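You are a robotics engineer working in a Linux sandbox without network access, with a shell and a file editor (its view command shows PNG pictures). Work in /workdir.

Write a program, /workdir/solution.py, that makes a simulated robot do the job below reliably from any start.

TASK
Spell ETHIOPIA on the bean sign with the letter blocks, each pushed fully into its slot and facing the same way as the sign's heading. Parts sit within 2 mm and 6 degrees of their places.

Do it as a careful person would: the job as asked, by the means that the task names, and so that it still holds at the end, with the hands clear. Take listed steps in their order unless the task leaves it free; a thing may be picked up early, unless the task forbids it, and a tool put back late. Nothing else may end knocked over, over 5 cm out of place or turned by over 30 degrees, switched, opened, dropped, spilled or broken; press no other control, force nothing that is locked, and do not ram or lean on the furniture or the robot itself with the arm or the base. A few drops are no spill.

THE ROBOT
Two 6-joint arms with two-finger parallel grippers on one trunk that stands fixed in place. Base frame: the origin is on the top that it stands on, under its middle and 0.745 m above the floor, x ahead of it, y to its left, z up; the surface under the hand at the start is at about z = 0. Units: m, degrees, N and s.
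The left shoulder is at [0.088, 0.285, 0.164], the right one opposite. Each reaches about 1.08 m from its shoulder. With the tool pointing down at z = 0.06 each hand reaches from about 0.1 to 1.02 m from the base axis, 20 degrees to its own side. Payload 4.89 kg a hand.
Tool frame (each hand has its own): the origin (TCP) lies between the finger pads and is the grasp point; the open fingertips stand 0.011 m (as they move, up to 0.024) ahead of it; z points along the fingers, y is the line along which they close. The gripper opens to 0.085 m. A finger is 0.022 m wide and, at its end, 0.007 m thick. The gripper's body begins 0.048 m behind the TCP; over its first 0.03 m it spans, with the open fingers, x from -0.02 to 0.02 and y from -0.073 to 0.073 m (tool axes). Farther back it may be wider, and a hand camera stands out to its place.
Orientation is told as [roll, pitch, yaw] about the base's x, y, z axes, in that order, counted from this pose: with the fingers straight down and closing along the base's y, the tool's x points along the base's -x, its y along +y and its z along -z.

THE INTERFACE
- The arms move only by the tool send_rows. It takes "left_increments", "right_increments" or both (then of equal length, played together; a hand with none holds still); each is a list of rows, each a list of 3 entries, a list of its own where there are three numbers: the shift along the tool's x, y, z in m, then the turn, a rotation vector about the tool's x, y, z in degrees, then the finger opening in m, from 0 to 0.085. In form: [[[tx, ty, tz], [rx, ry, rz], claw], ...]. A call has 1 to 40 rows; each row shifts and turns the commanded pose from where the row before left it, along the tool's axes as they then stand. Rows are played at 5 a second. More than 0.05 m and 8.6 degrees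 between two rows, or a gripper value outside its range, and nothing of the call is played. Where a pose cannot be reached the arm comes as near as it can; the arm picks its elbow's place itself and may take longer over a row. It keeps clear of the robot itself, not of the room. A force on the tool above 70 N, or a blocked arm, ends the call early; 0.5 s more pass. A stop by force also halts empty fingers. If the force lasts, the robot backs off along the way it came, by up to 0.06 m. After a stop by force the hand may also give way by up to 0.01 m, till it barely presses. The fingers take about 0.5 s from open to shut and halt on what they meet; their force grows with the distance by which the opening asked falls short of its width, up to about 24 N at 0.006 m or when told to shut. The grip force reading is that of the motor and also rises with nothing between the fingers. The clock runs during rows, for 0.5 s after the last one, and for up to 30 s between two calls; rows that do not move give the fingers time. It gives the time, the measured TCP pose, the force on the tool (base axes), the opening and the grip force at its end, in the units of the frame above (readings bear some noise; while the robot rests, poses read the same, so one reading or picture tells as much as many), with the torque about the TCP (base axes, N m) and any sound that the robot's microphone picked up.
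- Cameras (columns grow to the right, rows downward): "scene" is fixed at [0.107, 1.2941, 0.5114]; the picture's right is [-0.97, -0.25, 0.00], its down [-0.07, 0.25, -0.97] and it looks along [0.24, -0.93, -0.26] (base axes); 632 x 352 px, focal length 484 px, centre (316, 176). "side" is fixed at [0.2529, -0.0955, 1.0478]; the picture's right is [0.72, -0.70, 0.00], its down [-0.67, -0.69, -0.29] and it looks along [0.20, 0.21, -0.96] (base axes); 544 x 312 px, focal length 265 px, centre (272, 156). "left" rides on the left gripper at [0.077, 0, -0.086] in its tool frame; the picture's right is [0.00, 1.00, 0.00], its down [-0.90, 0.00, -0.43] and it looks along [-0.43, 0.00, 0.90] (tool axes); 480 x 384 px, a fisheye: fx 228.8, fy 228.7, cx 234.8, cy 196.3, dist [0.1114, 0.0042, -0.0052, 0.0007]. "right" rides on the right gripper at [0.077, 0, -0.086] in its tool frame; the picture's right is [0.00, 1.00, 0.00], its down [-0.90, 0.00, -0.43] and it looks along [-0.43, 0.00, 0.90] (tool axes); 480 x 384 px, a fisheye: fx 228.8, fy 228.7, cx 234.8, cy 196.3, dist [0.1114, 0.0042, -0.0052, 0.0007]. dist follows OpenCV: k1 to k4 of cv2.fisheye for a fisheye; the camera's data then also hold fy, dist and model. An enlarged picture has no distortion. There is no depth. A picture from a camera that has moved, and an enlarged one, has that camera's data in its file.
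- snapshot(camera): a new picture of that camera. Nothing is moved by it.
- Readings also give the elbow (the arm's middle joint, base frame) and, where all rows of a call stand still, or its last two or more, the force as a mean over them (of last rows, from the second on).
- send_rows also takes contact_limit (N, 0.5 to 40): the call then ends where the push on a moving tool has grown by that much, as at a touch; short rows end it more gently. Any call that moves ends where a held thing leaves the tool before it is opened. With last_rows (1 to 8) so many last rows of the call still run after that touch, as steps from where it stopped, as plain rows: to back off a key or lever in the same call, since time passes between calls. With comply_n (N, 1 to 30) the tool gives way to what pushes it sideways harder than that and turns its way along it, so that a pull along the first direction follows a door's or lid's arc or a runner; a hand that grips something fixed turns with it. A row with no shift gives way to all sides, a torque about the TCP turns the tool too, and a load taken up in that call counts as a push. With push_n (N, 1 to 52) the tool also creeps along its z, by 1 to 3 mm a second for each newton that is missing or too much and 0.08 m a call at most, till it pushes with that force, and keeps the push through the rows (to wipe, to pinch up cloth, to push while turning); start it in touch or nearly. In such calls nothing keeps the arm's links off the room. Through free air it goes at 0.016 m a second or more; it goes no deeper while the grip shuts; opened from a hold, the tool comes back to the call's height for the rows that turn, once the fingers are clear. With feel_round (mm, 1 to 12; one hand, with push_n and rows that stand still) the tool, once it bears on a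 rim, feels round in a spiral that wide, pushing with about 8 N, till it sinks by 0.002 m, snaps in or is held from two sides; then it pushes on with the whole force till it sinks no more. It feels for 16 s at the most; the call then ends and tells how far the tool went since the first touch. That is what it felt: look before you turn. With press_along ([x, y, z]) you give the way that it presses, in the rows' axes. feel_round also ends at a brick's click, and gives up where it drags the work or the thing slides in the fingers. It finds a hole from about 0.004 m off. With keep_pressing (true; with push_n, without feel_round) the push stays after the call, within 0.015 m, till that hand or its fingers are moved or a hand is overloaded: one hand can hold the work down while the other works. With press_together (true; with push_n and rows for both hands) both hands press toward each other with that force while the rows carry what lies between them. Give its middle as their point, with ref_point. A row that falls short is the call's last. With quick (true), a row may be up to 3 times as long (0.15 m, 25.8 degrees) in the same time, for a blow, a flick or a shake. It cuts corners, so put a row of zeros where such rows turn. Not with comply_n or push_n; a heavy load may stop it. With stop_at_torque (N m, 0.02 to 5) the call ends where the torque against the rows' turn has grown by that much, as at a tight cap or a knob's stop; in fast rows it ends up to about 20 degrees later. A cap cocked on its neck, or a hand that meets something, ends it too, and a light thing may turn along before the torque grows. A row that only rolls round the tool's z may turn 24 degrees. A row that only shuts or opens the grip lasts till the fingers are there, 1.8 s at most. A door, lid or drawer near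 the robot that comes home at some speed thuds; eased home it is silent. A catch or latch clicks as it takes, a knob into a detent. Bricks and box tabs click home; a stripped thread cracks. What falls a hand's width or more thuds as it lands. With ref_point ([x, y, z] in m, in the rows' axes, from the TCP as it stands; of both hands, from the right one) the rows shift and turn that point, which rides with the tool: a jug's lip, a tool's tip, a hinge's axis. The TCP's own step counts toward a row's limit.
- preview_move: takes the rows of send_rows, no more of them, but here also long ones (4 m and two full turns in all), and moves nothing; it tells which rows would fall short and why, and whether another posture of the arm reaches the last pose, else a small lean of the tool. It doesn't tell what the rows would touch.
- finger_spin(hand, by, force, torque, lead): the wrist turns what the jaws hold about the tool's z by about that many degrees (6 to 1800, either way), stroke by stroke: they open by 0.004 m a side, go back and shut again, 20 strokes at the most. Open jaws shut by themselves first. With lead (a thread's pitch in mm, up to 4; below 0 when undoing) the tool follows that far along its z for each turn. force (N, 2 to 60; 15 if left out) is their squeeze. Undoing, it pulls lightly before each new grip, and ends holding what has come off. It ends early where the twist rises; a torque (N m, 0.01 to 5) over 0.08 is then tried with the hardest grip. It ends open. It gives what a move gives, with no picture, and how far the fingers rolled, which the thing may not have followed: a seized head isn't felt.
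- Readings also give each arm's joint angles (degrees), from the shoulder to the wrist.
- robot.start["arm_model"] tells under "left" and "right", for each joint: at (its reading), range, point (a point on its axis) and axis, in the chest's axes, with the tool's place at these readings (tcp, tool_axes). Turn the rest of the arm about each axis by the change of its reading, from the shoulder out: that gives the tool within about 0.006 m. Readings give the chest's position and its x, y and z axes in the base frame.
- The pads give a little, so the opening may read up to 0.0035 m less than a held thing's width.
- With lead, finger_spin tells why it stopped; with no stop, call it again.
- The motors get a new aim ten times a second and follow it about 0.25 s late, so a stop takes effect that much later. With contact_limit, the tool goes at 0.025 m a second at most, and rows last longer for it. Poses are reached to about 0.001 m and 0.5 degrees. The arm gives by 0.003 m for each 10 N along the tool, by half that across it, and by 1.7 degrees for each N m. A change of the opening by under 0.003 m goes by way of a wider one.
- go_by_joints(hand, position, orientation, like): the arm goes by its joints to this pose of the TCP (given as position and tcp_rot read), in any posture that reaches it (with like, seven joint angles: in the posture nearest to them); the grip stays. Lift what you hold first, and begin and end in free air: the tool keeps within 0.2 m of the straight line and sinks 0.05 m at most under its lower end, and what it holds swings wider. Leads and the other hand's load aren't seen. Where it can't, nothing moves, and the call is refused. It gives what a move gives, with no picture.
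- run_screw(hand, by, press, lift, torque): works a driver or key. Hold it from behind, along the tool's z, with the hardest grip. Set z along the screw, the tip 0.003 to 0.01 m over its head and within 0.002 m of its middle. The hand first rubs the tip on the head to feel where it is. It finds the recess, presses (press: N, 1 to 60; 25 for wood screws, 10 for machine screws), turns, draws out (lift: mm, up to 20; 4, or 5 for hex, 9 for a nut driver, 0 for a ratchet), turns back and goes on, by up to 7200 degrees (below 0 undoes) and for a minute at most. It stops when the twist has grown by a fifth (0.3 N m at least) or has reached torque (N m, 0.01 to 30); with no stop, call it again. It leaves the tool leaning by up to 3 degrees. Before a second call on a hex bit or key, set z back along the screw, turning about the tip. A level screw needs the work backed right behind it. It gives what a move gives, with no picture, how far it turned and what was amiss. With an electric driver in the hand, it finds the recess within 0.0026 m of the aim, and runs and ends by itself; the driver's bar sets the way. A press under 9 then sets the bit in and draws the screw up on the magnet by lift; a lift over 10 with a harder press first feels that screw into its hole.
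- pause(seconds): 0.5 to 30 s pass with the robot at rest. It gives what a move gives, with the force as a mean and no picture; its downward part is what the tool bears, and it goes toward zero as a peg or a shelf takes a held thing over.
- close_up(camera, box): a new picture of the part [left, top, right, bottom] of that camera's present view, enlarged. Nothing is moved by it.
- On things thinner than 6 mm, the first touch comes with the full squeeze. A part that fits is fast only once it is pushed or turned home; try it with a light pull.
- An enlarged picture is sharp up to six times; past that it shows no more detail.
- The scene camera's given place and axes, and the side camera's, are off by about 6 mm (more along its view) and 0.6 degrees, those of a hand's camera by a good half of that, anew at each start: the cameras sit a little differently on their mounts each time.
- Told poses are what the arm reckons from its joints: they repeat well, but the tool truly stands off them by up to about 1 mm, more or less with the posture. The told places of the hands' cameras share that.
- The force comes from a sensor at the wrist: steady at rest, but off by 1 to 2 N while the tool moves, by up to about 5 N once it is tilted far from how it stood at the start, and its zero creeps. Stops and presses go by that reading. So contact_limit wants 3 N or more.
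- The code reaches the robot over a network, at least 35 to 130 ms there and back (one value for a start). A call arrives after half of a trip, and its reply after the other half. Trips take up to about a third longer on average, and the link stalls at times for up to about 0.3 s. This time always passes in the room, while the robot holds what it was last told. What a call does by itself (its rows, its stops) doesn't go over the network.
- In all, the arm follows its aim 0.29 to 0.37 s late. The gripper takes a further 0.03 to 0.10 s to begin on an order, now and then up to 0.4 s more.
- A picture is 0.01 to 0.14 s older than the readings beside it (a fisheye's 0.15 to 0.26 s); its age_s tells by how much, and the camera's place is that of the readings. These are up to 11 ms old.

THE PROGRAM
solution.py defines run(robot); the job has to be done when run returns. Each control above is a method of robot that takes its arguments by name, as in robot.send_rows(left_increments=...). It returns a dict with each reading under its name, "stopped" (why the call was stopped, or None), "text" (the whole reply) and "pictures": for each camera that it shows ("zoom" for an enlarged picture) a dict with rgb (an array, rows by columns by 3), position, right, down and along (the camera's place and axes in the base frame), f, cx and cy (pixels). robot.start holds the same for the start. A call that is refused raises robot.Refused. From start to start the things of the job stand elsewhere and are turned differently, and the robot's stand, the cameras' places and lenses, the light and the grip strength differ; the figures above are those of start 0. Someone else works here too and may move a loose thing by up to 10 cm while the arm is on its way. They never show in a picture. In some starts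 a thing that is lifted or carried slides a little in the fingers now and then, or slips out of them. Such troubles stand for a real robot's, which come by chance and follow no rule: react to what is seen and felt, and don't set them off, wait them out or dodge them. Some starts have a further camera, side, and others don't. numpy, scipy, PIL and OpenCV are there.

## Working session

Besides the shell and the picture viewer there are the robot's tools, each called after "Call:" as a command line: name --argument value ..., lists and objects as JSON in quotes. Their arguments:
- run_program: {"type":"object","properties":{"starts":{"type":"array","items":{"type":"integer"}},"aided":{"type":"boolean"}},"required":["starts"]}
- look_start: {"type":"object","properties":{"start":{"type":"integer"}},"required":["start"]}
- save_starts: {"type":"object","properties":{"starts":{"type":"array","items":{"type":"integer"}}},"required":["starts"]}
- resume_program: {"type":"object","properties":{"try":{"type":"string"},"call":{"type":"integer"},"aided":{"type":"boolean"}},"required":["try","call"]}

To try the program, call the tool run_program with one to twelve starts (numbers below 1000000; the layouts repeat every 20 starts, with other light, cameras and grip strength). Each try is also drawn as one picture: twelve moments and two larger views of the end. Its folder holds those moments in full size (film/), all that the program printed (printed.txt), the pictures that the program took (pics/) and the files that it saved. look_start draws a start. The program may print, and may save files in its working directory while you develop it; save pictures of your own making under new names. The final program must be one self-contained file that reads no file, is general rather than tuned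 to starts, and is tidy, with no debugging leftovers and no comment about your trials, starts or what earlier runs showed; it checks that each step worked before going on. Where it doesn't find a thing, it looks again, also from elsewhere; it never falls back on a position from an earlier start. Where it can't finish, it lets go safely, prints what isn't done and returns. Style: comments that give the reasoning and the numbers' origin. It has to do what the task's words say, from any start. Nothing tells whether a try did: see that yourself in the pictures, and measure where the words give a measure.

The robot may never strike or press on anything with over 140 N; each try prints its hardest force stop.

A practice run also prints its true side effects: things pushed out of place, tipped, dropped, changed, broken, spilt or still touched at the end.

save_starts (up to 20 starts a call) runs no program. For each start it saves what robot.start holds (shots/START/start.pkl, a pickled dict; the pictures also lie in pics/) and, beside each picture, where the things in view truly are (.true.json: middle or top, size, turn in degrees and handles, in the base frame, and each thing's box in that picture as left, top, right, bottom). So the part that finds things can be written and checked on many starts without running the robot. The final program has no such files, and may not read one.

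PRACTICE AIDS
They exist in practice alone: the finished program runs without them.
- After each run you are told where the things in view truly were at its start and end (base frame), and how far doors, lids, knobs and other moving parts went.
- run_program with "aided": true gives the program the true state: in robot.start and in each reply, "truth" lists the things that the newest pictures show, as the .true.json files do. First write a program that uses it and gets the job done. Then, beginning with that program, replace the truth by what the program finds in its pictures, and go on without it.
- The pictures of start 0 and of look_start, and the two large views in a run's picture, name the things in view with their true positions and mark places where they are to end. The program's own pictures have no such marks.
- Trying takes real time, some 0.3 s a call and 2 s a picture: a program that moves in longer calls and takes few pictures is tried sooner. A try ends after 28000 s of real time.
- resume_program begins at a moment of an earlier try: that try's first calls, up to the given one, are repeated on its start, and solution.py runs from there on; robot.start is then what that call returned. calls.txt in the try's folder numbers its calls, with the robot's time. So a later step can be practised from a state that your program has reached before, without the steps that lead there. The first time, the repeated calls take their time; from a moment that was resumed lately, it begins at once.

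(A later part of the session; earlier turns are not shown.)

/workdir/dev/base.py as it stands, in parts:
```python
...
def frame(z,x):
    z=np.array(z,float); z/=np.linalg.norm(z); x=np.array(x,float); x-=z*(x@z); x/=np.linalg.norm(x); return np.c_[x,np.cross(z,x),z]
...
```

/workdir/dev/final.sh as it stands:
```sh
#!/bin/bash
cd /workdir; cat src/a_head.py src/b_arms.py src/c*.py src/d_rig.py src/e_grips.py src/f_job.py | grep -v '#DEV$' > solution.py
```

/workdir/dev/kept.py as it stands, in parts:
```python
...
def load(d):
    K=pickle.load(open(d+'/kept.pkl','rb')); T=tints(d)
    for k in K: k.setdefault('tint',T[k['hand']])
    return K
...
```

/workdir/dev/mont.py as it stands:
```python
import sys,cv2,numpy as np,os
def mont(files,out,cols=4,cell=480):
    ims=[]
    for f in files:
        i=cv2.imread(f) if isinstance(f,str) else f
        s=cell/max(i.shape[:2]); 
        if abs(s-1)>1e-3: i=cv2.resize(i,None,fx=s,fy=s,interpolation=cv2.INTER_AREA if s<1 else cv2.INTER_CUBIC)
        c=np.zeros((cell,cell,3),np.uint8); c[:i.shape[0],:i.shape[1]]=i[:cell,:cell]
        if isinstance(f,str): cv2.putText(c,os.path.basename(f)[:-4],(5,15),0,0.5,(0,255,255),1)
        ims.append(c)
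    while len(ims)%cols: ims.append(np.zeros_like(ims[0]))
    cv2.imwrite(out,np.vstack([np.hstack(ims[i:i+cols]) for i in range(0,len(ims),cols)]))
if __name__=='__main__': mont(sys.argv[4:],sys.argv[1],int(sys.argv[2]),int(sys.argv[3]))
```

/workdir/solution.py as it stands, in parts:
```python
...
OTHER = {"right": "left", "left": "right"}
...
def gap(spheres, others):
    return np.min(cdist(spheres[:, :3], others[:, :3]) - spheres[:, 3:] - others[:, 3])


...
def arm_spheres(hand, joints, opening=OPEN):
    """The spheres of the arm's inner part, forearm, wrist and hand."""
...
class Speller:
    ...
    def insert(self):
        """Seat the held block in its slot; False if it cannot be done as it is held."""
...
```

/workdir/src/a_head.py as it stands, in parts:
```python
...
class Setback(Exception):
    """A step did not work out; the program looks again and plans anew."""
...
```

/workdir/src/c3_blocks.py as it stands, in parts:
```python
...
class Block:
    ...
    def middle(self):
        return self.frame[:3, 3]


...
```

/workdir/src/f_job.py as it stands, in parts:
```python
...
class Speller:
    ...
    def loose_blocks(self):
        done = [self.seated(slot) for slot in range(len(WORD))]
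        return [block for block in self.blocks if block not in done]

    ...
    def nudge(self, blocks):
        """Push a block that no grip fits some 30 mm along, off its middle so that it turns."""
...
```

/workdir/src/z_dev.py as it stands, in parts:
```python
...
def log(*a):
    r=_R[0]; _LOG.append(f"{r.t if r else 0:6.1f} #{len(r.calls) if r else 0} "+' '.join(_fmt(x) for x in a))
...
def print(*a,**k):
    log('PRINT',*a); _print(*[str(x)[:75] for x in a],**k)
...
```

Call:
run_program --starts '[120,121,122,123,124,125,126,127,128,129]'

```text
start 120: the program ran to its end; ended at 792 s after 403 calls; force stops 0; side effects: none; picture: runs/018_start120/film.png
truly, at the start (base frame, m): letter e block middle [0.517, -0.028, 0.018], turned 50.0 degrees; letter t block middle [0.514, 0.076, 0.018], turned -25.0 degrees; letter h block middle [0.504, 0.26, 0.008], turned -75.0 degrees; letter i block middle [0.348, 0.128, 0.041], turned 161.0 degrees; letter o block middle [0.347, 0.174, 0.041], turned 112.0 degrees; letter p block middle [0.359, 0.307, 0.041], turned 140.0 degrees; letter i block middle [0.515, -0.098, 0.008], turned 101.0 degrees; letter a block middle [0.522, 0.154, 0.008], turned 77.0 degrees; letter c block middle [0.405, -0.136, 0.045], turned -90.0 degrees; letter l block middle [0.405, -0.228, 0.045], turned -90.0 degrees; letter n block middle [0.405, 0.048, 0.045], turned -90.0 degrees; green parts board middle [0.335, 0.025, 0.014], turned -90.0 degrees; bean sign middle [0.275, 0.025, 0.035], turned -90.0 degrees; letter k block middle [0.405, 0.186, 0.045], turned -90.0 degrees
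truly, at the end (base frame, m): letter e block middle [0.275, 0.176, 0.074], turned -89.0 degrees; letter t block middle [0.275, 0.132, 0.074], turned -90.0 degrees; letter h block middle [0.275, 0.09, 0.074], turned -90.0 degrees; letter i block middle [0.275, 0.047, 0.074], turned -90.0 degrees; letter o block middle [0.275, 0.003, 0.074], turned -90.0 degrees; letter p block middle [0.275, -0.04, 0.074], turned -90.0 degrees; letter i block middle [0.275, -0.082, 0.074], turned -90.0 degrees; letter a block middle [0.275, -0.126, 0.074], turned -90.0 degrees
Looking again: stopped in row 19 (left hand): the held thing left the tool; the commanded pose is now the measured one
Looking again: stopped in row 16 (left hand): the held thing left the tool; the commanded pose is now the measured one
Looking again: stopped in row 31 (right hand): the held thing left the tool; the commanded pose is now the measured one
ETHIOPIA is spelt and has been read back from the sign.

start 121: the program ran to its end; ended at 527 s after 276 calls; force stops 0; side effects: none; picture: runs/018_start121/film.png
truly, at the start (base frame, m): letter e block middle [0.444, -0.076, 0.041], turned -116.0 degrees; letter t block middle [0.473, 0.068, 0.029], turned -11.0 degrees; letter h block middle [0.408, 0.322, 0.029], turned 50.0 degrees; letter i block middle [0.349, -0.182, 0.041], turned -63.0 degrees; letter o block middle [0.49, -0.196, 0.029], turned 127.0 degrees; letter p block middle [0.343, 0.192, 0.041], turned 48.0 degrees; letter i block middle [0.496, -0.236, 0.008], turned -67.0 degrees; letter a block middle [0.496, 0.213, 0.029], turned -99.0 degrees; letter k block middle [0.405, 0.136, 0.045], turned -90.0 degrees; letter l block middle [0.405, -0.278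, 0.045], turned -90.0 degrees; letter n block middle [0.405, -0.002, 0.045], turned -90.0 degrees; letter c block middle [0.405, -0.186, 0.045], turned -90.0 degrees; green parts board middle [0.335, -0.025, 0.014], turned -90.0 degrees; bean sign middle [0.275, -0.025, 0.035], turned -90.0 degrees
truly, at the end (base frame, m): letter e block middle [0.275, 0.126, 0.074], turned -90.0 degrees; letter t block middle [0.276, 0.082, 0.074], turned -90.0 degrees; letter h block middle [0.275, 0.039, 0.074], turned -90.0 degrees; letter i block middle [0.275, -0.004, 0.074], turned -90.0 degrees; letter o block middle [0.275, -0.047, 0.074], turned -90.0 degrees; letter p block middle [0.275, -0.09, 0.074], turned -90.0 degrees; letter i block middle [0.275, -0.133, 0.074], turned -90.0 degrees; letter a block middle [0.275, -0.175, 0.074], turned -90.0 degrees
Looking again: stopped in row 16 (right hand): the held thing left the tool; the commanded pose is now the measured one
ETHIOPIA is spelt and has been read back from the sign.

start 122: the program ran to its end; ended at 378 s after 217 calls; force stops 0; side effects: none; picture: runs/018_start122/film.png
truly, at the start (base frame, m): letter e block middle [0.407, 0.247, 0.041], turned -52.0 degrees; letter t block middle [0.391, 0.068, 0.041], turned -88.0 degrees; letter h block middle [0.398, -0.109, 0.041], turned -65.0 degrees; letter i block middle [0.405, 0.178, 0.041], turned 45.0 degrees; letter o block middle [0.306, 0.147, 0.041], turned 3.0 degrees; letter p block middle [0.303, 0.009, 0.041], turned 36.0 degrees; letter i block middle [0.382, -0.248, 0.008], turned -135.0 degrees; letter a block middle [0.338, 0.395, 0.029], turned -99.0 degrees; letter l block middle [0.355, -0.178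, 0.045], turned -90.0 degrees; letter c block middle [0.355, -0.086, 0.045], turned -90.0 degrees; letter k block middle [0.355, 0.236, 0.045], turned -90.0 degrees
truly, at the end (base frame, m): letter e block middle [0.225, 0.226, 0.074], turned -90.0 degrees; letter t block middle [0.225, 0.182, 0.074], turned -90.0 degrees; letter h block middle [0.225, 0.139, 0.074], turned -90.0 degrees; letter i block middle [0.225, 0.096, 0.074], turned -90.0 degrees; letter o block middle [0.225, 0.053, 0.074], turned -90.0 degrees; letter p block middle [0.225, 0.01, 0.074], turned -90.0 degrees; letter i block middle [0.225, -0.033, 0.074], turned -90.0 degrees; letter a block middle [0.225, -0.076, 0.074], turned -90.0 degrees
ETHIOPIA is spelt and has been read back from the sign.

start 123: the program ran to its end; ended at 413 s after 232 calls; force stops 0; side effects: none; picture: runs/018_start123/film.png
truly, at the start (base frame, m): letter e block middle [0.395, -0.175, 0.008], turned 84.0 degrees; letter t block middle [0.264, -0.139, 0.041], turned -109.0 degrees; letter h block middle [0.404, -0.036, 0.029], turned 91.0 degrees; letter i block middle [0.424, 0.249, 0.018], turned -62.0 degrees; letter o block middle [0.401, 0.054, 0.029], turned -158.0 degrees; letter p block middle [0.267, 0.357, 0.041], turned 16.0 degrees; letter i block middle [0.35, -0.094, 0.041], turned 33.0 degrees; letter a block middle [0.274, 0.193, 0.041], turned -98.0 degrees; letter k block middle [0.305, 0.236, 0.045], turned -90.0 degrees; letter n block middle [0.305, 0.098, 0.045], turned -90.0 degrees; letter l block middle [0.305, -0.178, 0.045], turned -90.0 degrees; letter c block middle [0.305, -0.086, 0.045], turned -90.0 degrees; green parts board middle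 [0.235, 0.075, 0.014], turned -90.0 degrees
truly, at the end (base frame, m): letter e block middle [0.175, 0.225, 0.074], turned -90.0 degrees; letter t block middle [0.175, 0.183, 0.074], turned -90.0 degrees; letter h block middle [0.176, 0.139, 0.074], turned -90.0 degrees; letter i block middle [0.175, -0.033, 0.074], turned -90.0 degrees; letter o block middle [0.175, 0.053, 0.074], turned -90.0 degrees; letter p block middle [0.175, 0.01, 0.074], turned -90.0 degrees; letter i block middle [0.175, 0.096, 0.074], turned -90.0 degrees; letter a block middle [0.175, -0.076, 0.074], turned -90.0 degrees
ETHIOPIA is spelt and has been read back from the sign.

start 124: the program ran to its end; ended at 449 s after 255 calls; force stops 0; side effects: none; picture: runs/018_start124/film.png
truly, at the start (base frame, m): letter e block middle [0.264, 0.211, 0.041], turned 32.0 degrees; letter t block middle [0.353, -0.168, 0.041], turned -85.0 degrees; letter h block middle [0.388, 0.194, 0.008], turned 167.0 degrees; letter i block middle [0.425, -0.078, 0.018], turned -172.0 degrees; letter o block middle [0.271, 0.282, 0.041], turned -70.0 degrees; letter p block middle [0.275, 0.419, 0.008], turned -161.0 degrees; letter i block middle [0.251, 0.057, 0.041], turned 105.0 degrees; letter a block middle [0.369, 0.377, 0.029], turned -8.0 degrees; letter n block middle [0.305, 0.098, 0.045], turned -90.0 degrees; letter k block middle [0.305, 0.236, 0.045], turned -90.0 degrees; letter c block middle [0.305, -0.086, 0.045], turned -90.0 degrees; green parts board middle [0.235, 0.075, 0.014], turned -90.0 degrees; bean sign middle [0.175, 0.075, 0.035], turned -90.0 degrees; letter l block middle [0.305, -0.178, 0.045], turned -90.0 degrees
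truly, at the end (base frame, m): letter e block middle [0.175, 0.226, 0.074], turned -90.0 degrees; letter t block middle [0.176, 0.182, 0.074], turned -90.0 degrees; letter h block middle [0.175, 0.139, 0.074], turned -90.0 degrees; letter i block middle [0.175, -0.032, 0.074], turned -90.0 degrees; letter o block middle [0.175, 0.053, 0.074], turned -90.0 degrees; letter p block middle [0.175, 0.01, 0.074], turned -90.0 degrees; letter i block middle [0.175, 0.097, 0.074], turned -90.0 degrees; letter a block middle [0.175, -0.076, 0.074], turned -90.0 degrees
ETHIOPIA is spelt and has been read back from the sign.

start 125: the program ran to its end; ended at 354 s after 205 calls; force stops 0; side effects: none; picture: runs/018_start125/film.png
truly, at the start (base frame, m): letter e block middle [0.268, 0.226, 0.041], turned -175.0 degrees; letter t block middle [0.259, 0.18, 0.041], turned 103.0 degrees; letter h block middle [0.261, 0.269, 0.041], turned 138.0 degrees; letter i block middle [0.352, -0.068, 0.041], turned -144.0 degrees; letter o block middle [0.39, -0.132, 0.029], turned 131.0 degrees; letter p block middle [0.254, -0.011, 0.041], turned -65.0 degrees; letter i block middle [0.345, 0.045, 0.041], turned 76.0 degrees; letter a block middle [0.38, 0.276, 0.029], turned -106.0 degrees; letter n block middle [0.305, 0.048, 0.045], turned -90.0 degrees; letter c block middle [0.305, -0.136, 0.045], turned -90.0 degrees; letter k block middle [0.305, 0.186, 0.045], turned -90.0 degrees; letter l block middle [0.305, -0.228, 0.045], turned -90.0 degrees; green parts board middle [0.235, 0.025, 0.014], turned -90.0 degrees; bean sign middle [0.175, 0.025, 0.035], turned -90.0 degrees
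truly, at the end (base frame, m): letter e block middle [0.175, 0.176, 0.074], turned -90.0 degrees; letter t block middle [0.175, 0.132, 0.074], turned -90.0 degrees; letter h block middle [0.175, 0.089, 0.074], turned -90.0 degrees; letter i block middle [0.175, 0.046, 0.074], turned -90.0 degrees; letter o block middle [0.176, 0.004, 0.074], turned -90.0 degrees; letter p block middle [0.175, -0.04, 0.074], turned -90.0 degrees; letter i block middle [0.175, -0.083, 0.074], turned -90.0 degrees; letter a block middle [0.175, -0.126, 0.074], turned -90.0 degrees
ETHIOPIA is spelt and has been read back from the sign.

start 126: the program ran to its end; ended at 556 s after 292 calls; force stops 0; side effects: none; picture: runs/018_start126/film.png
truly, at the start (base frame, m): letter e block middle [0.494, 0.175, 0.029], turned 145.0 degrees; letter t block middle [0.492, -0.239, 0.008], turned 90.0 degrees; letter h block middle [0.355, 0.105, 0.041], turned -34.0 degrees; letter i block middle [0.446, -0.001, 0.041], turned 83.0 degrees; letter o block middle [0.351, -0.191, 0.041], turned -172.0 degrees; letter p block middle [0.321, 0.25, 0.041], turned 91.0 degrees; letter i block middle [0.492, -0.18, 0.029], turned 124.0 degrees; letter a block middle [0.494, 0.261, 0.029], turned -12.0 degrees; letter l block middle [0.405, -0.228, 0.045], turned -90.0 degrees; letter c block middle [0.405, -0.136, 0.045], turned -90.0 degrees; letter k block middle [0.405, 0.186, 0.045], turned -90.0 degrees; letter n block middle [0.405, 0.048, 0.045], turned -90.0 degrees; green parts board middle [0.335, 0.025, 0.014], turned -90.0 degrees; bean sign middle [0.275, 0.025, 0.035], turned -90.0 degrees
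truly, at the end (base frame, m): letter e block middle [0.275, 0.175, 0.074], turned -90.0 degrees; letter t block middle [0.275, 0.132, 0.074], turned -90.0 degrees; letter h block middle [0.275, 0.089, 0.074], turned -90.0 degrees; letter i block middle [0.276, -0.083, 0.074], turned -90.0 degrees; letter o block middle [0.275, 0.003, 0.074], turned -90.0 degrees; letter p block middle [0.276, -0.04, 0.074], turned -90.0 degrees; letter i block middle [0.275, 0.046, 0.074], turned -90.0 degrees; letter a block middle [0.275, -0.126, 0.074], turned -90.0 degrees
Looking again: stopped in row 14 (left hand): the held thing left the tool; the commanded pose is now the measured one
Looking again: the block ? is not where it was
ETHIOPIA is spelt and has been read back from the sign.

start 127: the program ran to its end; ended at 428 s after 231 calls; force stops 0; side effects: none; picture: runs/018_start127/film.png
truly, at the start (base frame, m): letter e block middle [0.433, -0.187, 0.029], turned -125.0 degrees; letter t block middle [0.297, -0.078, 0.041], turned 77.0 degrees; letter h block middle [0.295, 0.214, 0.041], turned -178.0 degrees; letter i block middle [0.458, 0.19, 0.008], turned -99.0 degrees; letter o block middle [0.454, -0.056, 0.029], turned -56.0 degrees; letter p block middle [0.287, 0.361, 0.041], turned -162.0 degrees; letter i block middle [0.443, -0.11, 0.029], turned 104.0 degrees; letter a block middle [0.464, 0.066, 0.008], turned -97.0 degrees; letter l block middle [0.355, -0.178, 0.045], turned -90.0 degrees; letter k block middle [0.355, 0.236, 0.045], turned -90.0 degrees; letter c block middle [0.355, -0.086, 0.045], turned -90.0 degrees; letter n block middle [0.355, 0.098, 0.045], turned -90.0 degrees
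truly, at the end (base frame, m): letter e block middle [0.225, 0.225, 0.074], turned -90.0 degrees; letter t block middle [0.225, 0.182, 0.074], turned -90.0 degrees; letter h block middle [0.225, 0.139, 0.074], turned -90.0 degrees; letter i block middle [0.225, -0.033, 0.074], turned -90.0 degrees; letter o block middle [0.226, 0.053, 0.074], turned -90.0 degrees; letter p block middle [0.225, 0.01, 0.074], turned -90.0 degrees; letter i block middle [0.225, 0.096, 0.074], turned -90.0 degrees; letter a block middle [0.225, -0.076, 0.074], turned -90.0 degrees
ETHIOPIA is spelt and has been read back from the sign.

start 128: the program ran to its end; ended at 384 s after 219 calls; force stops 0; side effects: none; picture: runs/018_start128/film.png
truly, at the start (base frame, m): letter e block middle [0.298, 0.165, 0.041], turned 35.0 degrees; letter t block middle [0.191, -0.051, 0.041], turned -141.0 degrees; letter h block middle [0.208, 0.102, 0.041], turned -152.0 degrees; letter i block middle [0.217, -0.143, 0.041], turned -54.0 degrees; letter o block middle [0.347, 0.139, 0.029], turned 88.0 degrees; letter p block middle [0.171, 0.303, 0.008], turned -151.0 degrees; letter i block middle [0.341, -0.22, 0.029], turned -63.0 degrees; letter a block middle [0.209, 0.187, 0.041], turned -66.0 degrees; letter k block middle [0.255, 0.136, 0.045], turned -90.0 degrees; letter c block middle [0.255, -0.186, 0.045], turned -90.0 degrees; letter n block middle [0.255, -0.002, 0.045], turned -90.0 degrees; letter l block middle [0.255, -0.278, 0.045], turned -90.0 degrees
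truly, at the end (base frame, m): letter e block middle [0.125, 0.125, 0.074], turned -90.0 degrees; letter t block middle [0.125, 0.082, 0.074], turned -90.0 degrees; letter h block middle [0.125, 0.039, 0.074], turned -90.0 degrees; letter i block middle [0.125, -0.004, 0.074], turned -90.0 degrees; letter o block middle [0.125, -0.047, 0.074], turned -90.0 degrees; letter p block middle [0.125, -0.09, 0.074], turned -90.0 degrees; letter i block middle [0.125, -0.133, 0.074], turned -90.0 degrees; letter a block middle [0.125, -0.176, 0.074], turned -90.0 degrees
ETHIOPIA is spelt and has been read back from the sign.

start 129: the program ran to its end; ended at 370 s after 217 calls; force stops 0; side effects: none; picture: runs/018_start129/film.png
truly, at the start (base frame, m): letter e block middle [0.479, 0.188, 0.029], turned -16.0 degrees; letter t block middle [0.357, 0.366, 0.041], turned -137.0 degrees; letter h block middle [0.504, 0.386, 0.029], turned 124.0 degrees; letter i block middle [0.527, 0.115, 0.008], turned -117.0 degrees; letter o block middle [0.36, 0.055, 0.041], turned 142.0 degrees; letter p block middle [0.41, 0.435, 0.029], turned 66.0 degrees; letter i block middle [0.365, 0.209, 0.041], turned -35.0 degrees; letter a block middle [0.345, 0.273, 0.041], turned -11.0 degrees; letter c block middle [0.405, -0.036, 0.045], turned -90.0 degrees; letter l block middle [0.405, -0.128, 0.045], turned -90.0 degrees; letter n block middle [0.405, 0.148, 0.045], turned -90.0 degrees; green parts board middle [0.335, 0.125, 0.014], turned -90.0 degrees; bean sign middle [0.275, 0.125, 0.035], turned -90.0 degrees; letter k block middle [0.405, 0.286, 0.045], turned -90.0 degrees
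truly, at the end (base frame, m): letter e block middle [0.275, 0.276, 0.074], turned -90.0 degrees; letter t block middle [0.275, 0.232, 0.074], turned -90.0 degrees; letter h block middle [0.275, 0.189, 0.074], turned -90.0 degrees; letter i block middle [0.275, 0.017, 0.074], turned -90.0 degrees; letter o block middle [0.275, 0.104, 0.074], turned -90.0 degrees; letter p block middle [0.275, 0.06, 0.074], turned -90.0 degrees; letter i block middle [0.275, 0.146, 0.074], turned -90.0 degrees; letter a block middle [0.275, -0.025, 0.074], turned -90.0 degrees
ETHIOPIA is spelt and has been read back from the sign.
```

```bash
cd /workdir; cat dev/t_loss.py; cat dev/build.sh; md5sum solution.py; dev/build.sh; python3 -c "import solution"
```

```text
import sys,pickle,numpy as np,glob,collections
from scipy.spatial.transform import Rotation as R
holds=collections.Counter(); secs=collections.Counter()
for d in sorted(sum((glob.glob(g) for g in sys.argv[1:]),[])):
  c=pickle.load(open(d+'/calls.pkl','rb')); prev={}; slides=0; ev=[]
  for i,(n,k,r) in enumerate(c):
    if n!='send_rows': continue
    for h in ('left','right'):
        w=r[h+'_gripper_width']; p=np.array(r[h+'_position'])
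        lost=h in prev and (w<0.01 or ('left the tool' in (r['stopped'] or '') and h in r['stopped']))
        if lost:
            q=prev[h]; ev.append(f"#{i+1} {h} LOST {r['t']-q['t0']:.1f}s after grip, w{q['w']*1000:.0f} F{q['f']:.0f} loc{q['loc'].round()} pos{p.round(2)} rows {len(k.get(h+'_increments',[]))} {(r['stopped'] or '')[8:18]} nth hold {q['n']}")
        if lost or not (0.012<w<0.06) or r[h+'_grasp_force']<12:
            if h in prev: secs[h,round(prev[h]['w'],2)]+=r['t']-prev[h]['t0']
            prev.pop(h,None); continue
        T=R.from_euler('xyz',r[h+'_tcp_rot'],degrees=True).as_matrix()@np.diag([-1,1,-1.])
        b=min((t for t in r['truth'] if 'letter' in t['name']),key=lambda t:np.linalg.norm(t['centre']-p))
        loc=T.T@(b['centre']-p)*1000
        if np.linalg.norm(loc)>80: continue
        if h not in prev: holds[h,round(w,2)]+=1; holds[d]+=1; prev[h]=dict(t0=r['t'],n=holds[d])
        elif np.linalg.norm(loc-prev[h]['loc'])>2 and not {'push_n','contact_limit'}&set(k): slides+=1; ev.append(h[0])
        prev[h].update(loc=loc,w=w,f=r[h+'_grasp_force'])
  if ev: print(d[5:],*ev)
print({k:v for k,v in holds.items() if isinstance(k,tuple)},{k:round(v) for k,v in secs.items()})
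#!/bin/bash
# usage: build.sh [extra parts]   (development build)
cd /workdir; cat src/a_head.py src/b_arms.py src/c*.py src/d_rig.py src/e_grips.py src/f_job.py src/z_dev.py "$@" > solution.py
9e3cc7c3dd986c8f81f4d280be9250e5  solution.py
```

Call:
run_program --starts '[120,100,121,126]' --aided true

```text
start 120: the program ran to its end; ended at 661 s after 344 calls; force stops 0; side effects: none; picture: runs/019_start120/film.png
truly, at the start (base frame, m): letter e block middle [0.517, -0.028, 0.018], turned 50.0 degrees; letter t block middle [0.514, 0.076, 0.018], turned -25.0 degrees; letter h block middle [0.504, 0.26, 0.008], turned -75.0 degrees; letter i block middle [0.348, 0.128, 0.041], turned 161.0 degrees; letter o block middle [0.347, 0.174, 0.041], turned 112.0 degrees; letter p block middle [0.359, 0.307, 0.041], turned 140.0 degrees; letter i block middle [0.515, -0.098, 0.008], turned 101.0 degrees; letter a block middle [0.522, 0.154, 0.008], turned 77.0 degrees; letter c block middle [0.405, -0.136, 0.045], turned -90.0 degrees; letter l block middle [0.405, -0.228, 0.045], turned -90.0 degrees; letter n block middle [0.405, 0.048, 0.045], turned -90.0 degrees; green parts board middle [0.335, 0.025, 0.014], turned -90.0 degrees; bean sign middle [0.275, 0.025, 0.035], turned -90.0 degrees; letter k block middle [0.405, 0.186, 0.045], turned -90.0 degrees
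truly, at the end (base frame, m): letter e block middle [0.275, 0.176, 0.074], turned -90.0 degrees; letter t block middle [0.275, 0.133, 0.074], turned -90.0 degrees; letter h block middle [0.275, 0.089, 0.074], turned -90.0 degrees; letter i block middle [0.275, 0.047, 0.074], turned -90.0 degrees; letter o block middle [0.275, 0.004, 0.074], turned -90.0 degrees; letter p block middle [0.275, -0.039, 0.074], turned -90.0 degrees; letter i block middle [0.275, -0.082, 0.074], turned -90.0 degrees; letter a block middle [0.275, -0.126, 0.074], turned -90.0 degrees
Looking again: the left fingers are 0 mm apart, not 36
Looking again: stopped in row 13 (left hand): the held thing left the tool; the commanded 
ETHIOPIA is spelt and has been read back from the sign.
real 922 cpu 99

start 100: the program ran to its end; ended at 921 s after 450 calls; force stops 0; side effects: none; picture: runs/019_start100/film.png
truly, at the start (base frame, m): letter e block middle [0.517, -0.028, 0.018], turned 50.0 degrees; letter t block middle [0.514, 0.076, 0.018], turned -25.0 degrees; letter h block middle [0.504, 0.26, 0.008], turned -75.0 degrees; letter i block middle [0.348, 0.128, 0.041], turned 161.0 degrees; letter o block middle [0.347, 0.174, 0.041], turned 112.0 degrees; letter p block middle [0.359, 0.307, 0.041], turned 140.0 degrees; letter i block middle [0.515, -0.098, 0.008], turned 101.0 degrees; letter a block middle [0.522, 0.154, 0.008], turned 77.0 degrees; letter c block middle [0.405, -0.136, 0.045], turned -90.0 degrees; letter n block middle [0.405, 0.048, 0.045], turned -90.0 degrees; letter l block middle [0.405, -0.228, 0.045], turned -90.0 degrees; green parts board middle [0.335, 0.025, 0.014], turned -90.0 degrees; letter k block middle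 [0.405, 0.186, 0.045], turned -90.0 degrees; bean sign middle [0.275, 0.025, 0.035], turned -90.0 degrees
truly, at the end (base frame, m): letter e block middle [0.275, 0.176, 0.074], turned -90.0 degrees; letter t block middle [0.275, 0.133, 0.074], turned -90.0 degrees; letter h block middle [0.275, 0.09, 0.074], turned -90.0 degrees; letter i block middle [0.275, 0.046, 0.074], turned -90.0 degrees; letter o block middle [0.275, 0.004, 0.074], turned -90.0 degrees; letter p block middle [0.275, -0.04, 0.074], turned -90.0 degrees; letter i block middle [0.275, -0.082, 0.074], turned -90.0 degrees; letter a block middle [0.275, -0.126, 0.074], turned -90.0 degrees
Looking again: stopped in row 16 (right hand): the held thing left the tool; the commanded
Looking again: stopped in row 16 (left hand): the held thing left the tool; the commanded 
Looking again: no block for the open slots is found that a hand can grip
ETHIOPIA is spelt and has been read back from the sign.
real 1301 cpu 201

start 121: the program ran to its end; ended at 443 s after 242 calls; force stops 0; side effects: none; picture: runs/019_start121/film.png
truly, at the start (base frame, m): letter e block middle [0.444, -0.076, 0.041], turned -116.0 degrees; letter t block middle [0.473, 0.068, 0.029], turned -11.0 degrees; letter h block middle [0.408, 0.322, 0.029], turned 50.0 degrees; letter i block middle [0.349, -0.182, 0.041], turned -63.0 degrees; letter o block middle [0.49, -0.196, 0.029], turned 127.0 degrees; letter p block middle [0.343, 0.192, 0.041], turned 48.0 degrees; letter i block middle [0.496, -0.236, 0.008], turned -67.0 degrees; letter a block middle [0.496, 0.213, 0.029], turned -99.0 degrees; letter k block middle [0.405, 0.136, 0.045], turned -90.0 degrees; letter l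 block middle [0.405, -0.278, 0.045], turned -90.0 degrees; letter n block middle [0.405, -0.002, 0.045], turned -90.0 degrees; letter c block middle [0.405, -0.186, 0.045], turned -90.0 degrees; green parts board middle [0.335, -0.025, 0.014], turned -90.0 degrees; bean sign middle [0.275, -0.025, 0.035], turned -90.0 degrees
truly, at the end (base frame, m): letter e block middle [0.275, 0.125, 0.074], turned -90.0 degrees; letter t block middle [0.275, 0.083, 0.074], turned -90.0 degrees; letter h block middle [0.275, 0.039, 0.074], turned -90.0 degrees; letter i block middle [0.275, -0.004, 0.074], turned -89.0 degrees; letter o block middle [0.275, -0.047, 0.074], turned -90.0 degrees; letter p block middle [0.275, -0.09, 0.074], turned -90.0 degrees; letter i block middle [0.275, -0.133, 0.074], turned -90.0 degrees; letter a block middle [0.275, -0.176, 0.074], turned -90.0 degrees
ETHIOPIA is spelt and has been read back from the sign.
real 631 cpu 38

start 126: the program ran to its end; ended at 463 s after 256 calls; force stops 0; side effects: none; picture: runs/019_start126/film.png
truly, at the start (base frame, m): letter e block middle [0.494, 0.175, 0.029], turned 145.0 degrees; letter t block middle [0.492, -0.239, 0.008], turned 90.0 degrees; letter h block middle [0.355, 0.105, 0.041], turned -34.0 degrees; letter i block middle [0.446, -0.001, 0.041], turned 83.0 degrees; letter o block middle [0.351, -0.191, 0.041], turned -172.0 degrees; letter p block middle [0.321, 0.25, 0.041], turned 91.0 degrees; letter i block middle [0.492, -0.18, 0.029], turned 124.0 degrees; letter a block middle [0.494, 0.261, 0.029], turned -12.0 degrees; letter l block middle [0.405, -0.228, 0.045], turned -90.0 degrees; letter c block middle [0.405, -0.136, 0.045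], turned -90.0 degrees; letter k block middle [0.405, 0.186, 0.045], turned -90.0 degrees; letter n block middle [0.405, 0.048, 0.045], turned -90.0 degrees; green parts board middle [0.335, 0.025, 0.014], turned -90.0 degrees; bean sign middle [0.275, 0.025, 0.035], turned -90.0 degrees
truly, at the end (base frame, m): letter e block middle [0.275, 0.176, 0.074], turned -90.0 degrees; letter t block middle [0.275, 0.132, 0.074], turned -90.0 degrees; letter h block middle [0.275, 0.089, 0.074], turned -90.0 degrees; letter i block middle [0.275, 0.046, 0.074], turned -90.0 degrees; letter o block middle [0.276, 0.004, 0.074], turned -90.0 degrees; letter p block middle [0.275, -0.039, 0.074], turned -90.0 degrees; letter i block middle [0.275, -0.083, 0.074], turned -90.0 degrees; letter a block middle [0.275, -0.125, 0.074], turned -90.0 degrees
Looking again: stopped in row 7 (left hand): the held thing left the tool; the commanded p
ETHIOPIA is spelt and has been read back from the sign.
real 653 cpu 68
```

```bash
cd /workdir; dev/final.sh; md5sum solution.py; python3 dev/t_loss.py 'runs/019*' | fold -w 220; cat > /tmp/lost.py <<'E'
import sys,pickle,glob,numpy as np
sys.path.insert(0,'/workdir'); import solution as S
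for d in sorted(glob.glob('runs/019*')):
    c=pickle.load(open(d+'/calls.pkl','rb'))
    for i,(n,k,r) in enumerate(c):
        if n=='send_rows' and 'left the tool' in (r['stopped'] or ''):
            h='left' if 'left_increments' in k else 'right'; o=S.OTHER[h]
            q=np.delete(r[h+'_joint angles'],2); qo=np.delete(r[o+'_joint angles'],2)
            me=S.arm_spheres(h,q,0.0); ot=np.vstack(S.arm_spheres(o,qo))
            print(d[5:],i+1,h,'pos',r[h+'_position'],'F',r[h+'_ft_force'],'gap other %.3f own %.3f wall %.3f'%(S.gap(me[3],ot),S.gap(me[3][6:],np.vstack(me[:2])),0.735-r[h+'_position'][0]), '|',[l for l in r['text'].split('\n') if 'heard' in l or 'sound' in l.lower()])
E
python3 /tmp/lost.py; grep -n -B6 -A12 "no block for" runs/019_start100/dev.txt | cut -c1-200
```

```text
9e3cc7c3dd986c8f81f4d280be9250e5  solution.py
019_start100 l l r #123 right LOST 5.9s after grip, w16 F38 loc[-4. -0. 25.] pos[ 0.5  -0.03  0.22] rows 16 in row 16  nth hold 6 r #195 left LOST 10.4s after grip, w16 F38 loc[ 0. -1. 36.] pos[0.32 0.09 0.2 ] rows 16 in
 row 16  nth hold 8 r
019_start120 l l l l #217 left LOST 5.2s after grip, w36 F30 loc[-5. -0. 18.] pos[0.5  0.02 0.21] rows 14 in row 13  nth hold 10 l
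019_start121 l l l r
019_start126 #59 left LOST 3.7s after grip, w16 F34 loc[-0.  1. 35.] pos[ 0.34 -0.1   0.19] rows 13 in row 7 ( nth hold 2 r
{('left', 0.02): 21, ('right', 0.02): 19, ('right', 0.04): 1, ('left', 0.04): 8, ('right', 0.06): 1} {('left', 0.02): 408, ('right', 0.02): 399, ('right', 0.04): 20, ('left', 0.04): 145, ('right', 0.06): 9}
019_start100 123 right pos [0.496, -0.026, 0.2154] F [-1.2, -0.6, -2.5] gap other 0.434 own 0.164 wall 0.239 | ['heard: thud']
019_start100 195 left pos [0.3209, 0.0909, 0.1951] F [-0.8, -0.6, -0.4] gap other 0.252 own 0.086 wall 0.414 | ['heard: thud']
019_start120 217 left pos [0.4972, 0.0231, 0.2085] F [1.7, 1.7, -0.4] gap other 0.430 own 0.158 wall 0.238 | ['heard: thud']
019_start126 59 left pos [0.3367, -0.0956, 0.1941] F [0.2, 0.0, -0.4] gap other 0.141 own 0.099 wall 0.398 | ['heard: thud']
99- 753.6 #355 slot [0.44 0.33]
100- 761.4 #359 above [-0.06 0.79 2.35] (right hand): the force on the tool changed by as muc
101- 763.1 #360 above [0.14 0.79 2.25] None
102- 763.1 #360 above [0.14 0.79 2.25] None
103- 764.8 #361 above [0.24 0.89 2.25] None
104- 767.8 #364 again E 0.65 [0.0009 0.22] 0.65 [0.0009 0.25]
105: 767.8 #364 PRINT Looking again: no block for the open slots is found that a hand can grip
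106- 812.5 #394 SIGN [-0.0243 0.08 0.00] 0.0002 {'right': 2, 'left': 1}
107- 812.5 #394 STOCK IPTIOHN?EKCL [[0.53 0.15 0.0080]]
108- 812.5 #394 PLAN None left 6.22 3 0.0360 0.05 0.00
109- 844.4 #396 again None 0.50 [0.0008 1.39] 0.50 [0.0008 1.48]
110- 855.1 #402 held [0.44 0.76 0.71 0.60 0.47] 1.00 [0.0002 0.12]
111- 859.6 #405 held [0.45 0.80 0.70 0.56 0.19] 1.00 [0.0003 0.0498]
112- 861.8 #407 held [0.44 0.79 0.67 0.54 0.22] 1.00 [0.0000 0.0295]
113- 877.2 #415 held [0.70 0.43 0.48] 1.00 [0.0006 0.0269]
114- 877.2 #416 slot [0.33 0.13]
115- 885.1 #420 above [0.10 0.13 -0.08] (right hand): the force on the tool changed by as muc
116- 886.8 #421 above [0.30 0.13 -0.08] None
117- 886.8 #421 above [0.30 0.13 -0.08] None
```

```bash
cd /workdir; grep -E "STOCK|PLAN|PRINT|SIGN" runs/019_start100/dev.txt | cut -c1-170; python3 - <<'E'
import pickle,numpy as np,cv2,sys
sys.path.insert(0,'dev'); from mont import mont
S=pickle.load(open('runs/019_start100/surveys.pkl','rb'))
for k,s in enumerate(S):
    print(k,s['call'],len(s['views']),[(t['name'][7],t['centre'],t.get('tilt')) for t in s['truth'] if 'letter' in t['name'] and t['centre'][2]<0.07 and t['name'][7] not in 'cnlk'])
E
cat dev/surv.py dev/show.py | head -40
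```

```text
  56.5 #34 SIGN [-0.96 -0.12 0.00] 0.0083 {'right': 25, 'left': 25}
  56.5 #34 STOCK KNOCI??HLETP [[0.52 -0.10 0.0080] [0.53 0.15 0.0080]]
  56.5 #34 PLAN O left 0.00 0 0.0160 0.0300 0.00
 117.3 #51 PLAN I left 0.00 0 0.0160 0.0300 0.00
 145.8 #69 PLAN P left 0.00 0 0.0160 0.0300 0.00
 179.9 #87 PLAN T left 3.00 3 0.0160 0.0300 0.00
 234.2 #115 PLAN E right 3.00 3 0.0160 0.0300 0.0000
 249.6 #123 PRINT Looking again: stopped in row 16 (right hand): the held thing left the tool; the commanded pose is now the measured one
 298.2 #153 SIGN [-0.16 -0.06 0.00] 0.0126 {'right': 7, 'left': 7}
 298.2 #153 STOCK PONITC?KLH? [[0.52 -0.10 0.0080] [0.48 0.15 0.0168]]
 360.8 #178 STOCK POINTC?KLH? [[0.52 -0.10 0.0080] [0.48 0.15 0.0173]]
 360.8 #178 PLAN H right 4.22 3 0.0360 0.05 0.00
 428.9 #195 PRINT Looking again: stopped in row 16 (left hand): the held thing left the tool; the commanded pose is now the measured one
 477.6 #225 SIGN [-0.09 0.0276 0.00] 0.0481 {'left': 8, 'right': 9}
 477.6 #225 STOCK PTOKNC?I?L? [[0.52 -0.10 0.0080] [0.35 0.0001 0.0300] [0.48 0.15 0.0173]]
 540.6 #250 STOCK POTINC?KHL? [[0.52 -0.10 0.0080] [0.48 0.15 0.0172]]
 540.6 #250 PLAN H left 4.85 3 0.0160 0.0230 0.00
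 614.0 #277 PLAN None left 6.52 3 0.0360 0.05 0.00
 669.9 #310 PLAN None right 11.45 6 0.06 0.07 8.61
 696.4 #321 PLAN None left 6.52 3 0.0360 0.05 0.00
 767.8 #364 PRINT Looking again: no block for the open slots is found that a hand can grip
 812.5 #394 SIGN [-0.0243 0.08 0.00] 0.0002 {'right': 2, 'left': 1}
 812.5 #394 STOCK IPTIOHN?EKCL [[0.53 0.15 0.0080]]
 812.5 #394 PLAN None left 6.22 3 0.0360 0.05 0.00
 920.9 #450 PRINT ETHIOPIA is spelt and has been read back from the sign.
0 34 14 [('e', [0.517, -0.028, 0.018], 90), ('t', [0.514, 0.076, 0.018], 90), ('h', [0.504, 0.26, 0.008], 90), ('i', [0.348, 0.128, 0.041], 0), ('o', [0.347, 0.174, 0.041], 0), ('p', [0.359, 0.307, 0.041], 0), ('i', [0.515, -0.098, 0.008], 90), ('a', [0.522, 0.154, 0.008], 90)]
1 153 14 [('e', [0.482, 0.157, 0.016], 83), ('h', [0.504, 0.26, 0.008], 90), ('i', [0.515, -0.098, 0.008], 90), ('a', [0.523, 0.155, 0.008], 90)]
2 225 14 [('e', [0.482, 0.157, 0.016], 84), ('h', [0.352, 0.006, 0.03], 90), ('i', [0.515, -0.098, 0.008], 90), ('a', [0.523, 0.155, 0.008], 90)]
3 394 14 [('a', [0.523, 0.155, 0.008], 90)]
import sys,pickle,numpy as np,cv2,glob
sys.path.insert(0,'/workdir'); sys.path.insert(0,'/workdir/dev')
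import solution as S
from kept import view
from kept import tints
def load(d):
    K=pickle.load(open(d+'/surveys.pkl','rb')); T=tints(d)
    for s in K:
        for k in s['views']: k.setdefault('tint',T[k['hand']])
    return K
import sys; sys.path.insert(0,'/workdir/dev')
from surv import *
from kept import draw
from mont import mont
def crops(s,vs,point,frames,n=4,label=''):
    ims=[]
    for v in S.nearest_views(vs,point,n):
        im=draw(v,[(S.pose(point+S.Z*5),(0,0,0))][:0]+[(f,(0,0,255)) for f in frames if np.linalg.norm(f[:3,3]-point)<0.07],3)
        c=(v.project(point)*3).astype(int); k=160; im=cv2.copyMakeBorder(im,k,k,k,k,0); im=np.ascontiguousarray(im[c[1]:c[1]+2*k,c[0]:c[0]+2*k])
        cv2.putText(im,label,(3,12),0,0.45,(0,255,255),1); ims.append(im)
    return ims+[0*ims[0]]*(n-len(ims))
if __name__=='__main__':
    L=pickle.load(open(sys.argv[1],'rb')); ims=[]
    for a in sys.argv[2:]:
        n,i,x,y,z=a.split(','); d=f'runs/012_start{n}' if n.isdigit() else 'runs/'+n; s=load(d)[int(i)]; vs=[view(k) for k in s['views']]
        p=S.apply(s['stand'],np.array([float(x),float(y),float(z)-S.SIGN_TOP])); ims+=crops(s,vs,p,L[d,int(i)][0],3,a)
    mont(ims,'/tmp/m.png',6,320)
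```

```bash
cd /workdir; cat > src/z_nudge.py <<'E'

_move=Speller.move_one_block; _N=[0]
def _forced(self):
    if _N[0]<2:
        lying=[b for b in self.loose_blocks() if abs(b.frame[2,2])<0.5]
        b=lying[_N[0]%len(lying)]; _N[0]+=1
        n=len(_R[0].calls); log('NUDGE',b.letter,b.middle); self.nudge([b]); _print('nudged',b.letter,b.middle.round(3),len(_R[0].calls)-n,'calls')
        raise Setback('forced nudge')
    _move(self)
Speller.move_one_block=_forced
E
dev/build.sh src/z_nudge.py; python3 -c "import solution"
```

```text
(no output)
```

Call:
run_program --starts '[113,117,119]' --aided true

```text
start 113: the program ran to its end; ended at 617 s after 299 calls; force stops 0; side effects: none; picture: runs/020_start113/film.png
truly, at the start (base frame, m): letter e block middle [0.355, 0.111, 0.041], turned 29.0 degrees; letter t block middle [0.308, 0.202, 0.041], turned 17.0 degrees; letter h block middle [0.517, 0.099, 0.018], turned -135.0 degrees; letter i block middle [0.35, -0.157, 0.041], turned 63.0 degrees; letter o block middle [0.49, 0.127, 0.029], turned 161.0 degrees; letter p block middle [0.463, 0.311, 0.008], turned 177.0 degrees; letter i block middle [0.48, 0.013, 0.029], turned 56.0 degrees; letter a block middle [0.338, 0.05, 0.041], turned 115.0 degrees; letter n block middle [0.405, -0.002, 0.045], turned -90.0 degrees; letter c block middle [0.405, -0.186, 0.045], turned -90.0 degrees; letter l block middle [0.405, -0.278, 0.045], turned -90.0 degrees; green parts board middle [0.335, -0.025, 0.014], turned -90.0 degrees; letter k block middle [0.405, 0.136, 0.045], turned -90.0 degrees; bean sign middle [0.275, -0.025, 0.035], turned -90.0 degrees
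truly, at the end (base frame, m): letter e block middle [0.275, 0.125, 0.074], turned -90.0 degrees; letter t block middle [0.275, 0.082, 0.074], turned -90.0 degrees; letter h block middle [0.275, 0.039, 0.074], turned -90.0 degrees; letter i block middle [0.275, -0.004, 0.074], turned -90.0 degrees; letter o block middle [0.275, -0.047, 0.074], turned -90.0 degrees; letter p block middle [0.275, -0.09, 0.074], turned -90.0 degrees; letter i block middle [0.275, -0.133, 0.074], turned -90.0 degrees; letter a block middle [0.275, -0.176, 0.074], turned -90.0 degrees
nudged None [0.464 0.316 0.008] 4 calls
Looking again: forced nudge
nudged None [0.522 0.101 0.018] 4 calls
Looking again: forced nudge
ETHIOPIA is spelt and has been read back from the sign.
real 954 cpu 89

start 117: the program ran to its end; ended at 669 s after 311 calls; force stops 0; side effects: none; picture: runs/020_start117/film.png
truly, at the start (base frame, m): letter e block middle [0.399, -0.185, 0.008], turned -97.0 degrees; letter t block middle [0.26, -0.046, 0.041], turned 16.0 degrees; letter h block middle [0.406, -0.087, 0.018], turned -35.0 degrees; letter i block middle [0.4, 0.087, 0.029], turned 30.0 degrees; letter o block middle [0.259, -0.202, 0.041], turned -117.0 degrees; letter p block middle [0.385, 0.139, 0.029], turned 65.0 degrees; letter i block middle [0.266, -0.005, 0.041], turned 169.0 degrees; letter a block middle [0.226, 0.277, 0.041], turned -3.0 degrees; letter n block middle [0.305, 0.048, 0.045], turned -90.0 degrees; letter k block middle [0.305, 0.186, 0.045], turned -90.0 degrees; letter l block middle [0.305, -0.228, 0.045], turned -90.0 degrees; letter c block middle [0.305, -0.136, 0.045], turned -90.0 degrees; green parts board middle [0.235, 0.025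, 0.014], turned -90.0 degrees
truly, at the end (base frame, m): letter e block middle [0.275, 0.079, 0.03], turned 57.0 degrees; letter t block middle [0.175, 0.133, 0.074], turned -90.0 degrees; letter h block middle [0.424, 0.045, 0.008], turned -165.0 degrees; letter i block middle [0.175, 0.046, 0.074], turned -90.0 degrees; letter o block middle [0.175, 0.003, 0.074], turned -90.0 degrees; letter p block middle [0.175, -0.039, 0.074], turned -90.0 degrees; letter i block middle [0.175, -0.082, 0.074], turned -90.0 degrees; letter a block middle [0.175, -0.125, 0.074], turned -90.0 degrees; letter k block middle [0.305, 0.186, 0.045], turned -90.0 degrees; letter n block middle [0.305, 0.048, 0.045], turned -90.0 degrees; bean sign middle [0.175, 0.025, 0.035], turned -90.0 degrees; green parts board middle [0.235, 0.025, 0.014], turned -90.0 degrees; letter c block middle [0.305, -0.136, 0.045], turned -90.0 degrees; letter l block middle [0.305, -0.228, 0.045], turned -90.0 degrees
nudged E [ 0.405 -0.187  0.008] 4 calls
Looking again: forced nudge
nudged H [ 0.411 -0.088  0.018] 4 calls
Looking again: forced nudge
Looking again: stopped in row 11 (left hand): the held thing left the tool; the commanded 
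Looking again: stopped in row 10 (left hand): the held thing left the tool; the commanded 
Looking again: stopped in row 16 (left hand): the held thing left the tool; the commanded 
DEV CAP
real 1019 cpu 154

start 119: the program ran to its end; ended at 730 s after 345 calls; force stops 0; side effects: none; picture: runs/020_start119/film.png
truly, at the start (base frame, m): letter e block middle [0.525, 0.306, 0.008], turned 68.0 degrees; letter t block middle [0.517, 0.405, 0.008], turned 127.0 degrees; letter h block middle [0.408, 0.451, 0.029], turned 118.0 degrees; letter i block middle [0.473, 0.109, 0.029], turned -168.0 degrees; letter o block middle [0.454, 0.266, 0.041], turned -162.0 degrees; letter p block middle [0.346, 0.302, 0.041], turned 63.0 degrees; letter i block middle [0.509, -0.043, 0.008], turned 83.0 degrees; letter a block middle [0.474, 0.449, 0.029], turned -85.0 degrees; letter c block middle [0.405, -0.036, 0.045], turned -90.0 degrees; letter n block middle [0.405, 0.148, 0.045], turned -90.0 degrees; letter k block middle [0.405, 0.286, 0.045], turned -90.0 degrees; letter l block middle [0.405, -0.128, 0.045], turned -90.0 degrees; green parts board middle [0.335, 0.125, 0.014], turned -90.0 degrees; bean sign middle [0.275, 0.125, 0.035], turned -90.0 degrees
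truly, at the end (base frame, m): letter e block middle [0.276, 0.276, 0.074], turned -90.0 degrees; letter t block middle [0.515, 0.346, 0.008], turned 102.0 degrees; letter h block middle [0.275, 0.189, 0.074], turned -90.0 degrees; letter i block middle [0.275, 0.146, 0.074], turned -90.0 degrees; letter o block middle [0.275, 0.103, 0.074], turned -90.0 degrees; letter p block middle [0.275, 0.06, 0.074], turned -90.0 degrees; letter i block middle [0.275, 0.018, 0.074], turned -90.0 degrees; letter a block middle [0.275, -0.026, 0.074], turned -90.0 degrees; letter k block middle [0.405, 0.286, 0.045], turned -90.0 degrees; letter n block middle [0.405, 0.148, 0.045], turned -90.0 degrees; green parts board middle [0.335, 0.125, 0.014], turned -90.0 degrees; bean sign middle [0.275, 0.125, 0.035], turned -90.0 degrees; letter c block middle [0.405, -0.036, 0.045], turned -90.0 degrees; letter l block middle [0.405, -0.128, 0.045], turned -90.0 degrees
nudged None [ 0.514 -0.044  0.008] 4 calls
Looking again: forced nudge
nudged None [ 0.518 -0.018  0.008] 4 calls
Looking again: forced nudge
Looking again: stopped in row 11 (left hand): the held thing left the tool; the commanded 
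Looking again: the right fingers are 0 mm apart, not 16
Looking again: stopped in row 8 (left hand): the held thing left the tool; the commanded p
DEV CAP
real 1081 cpu 149
```

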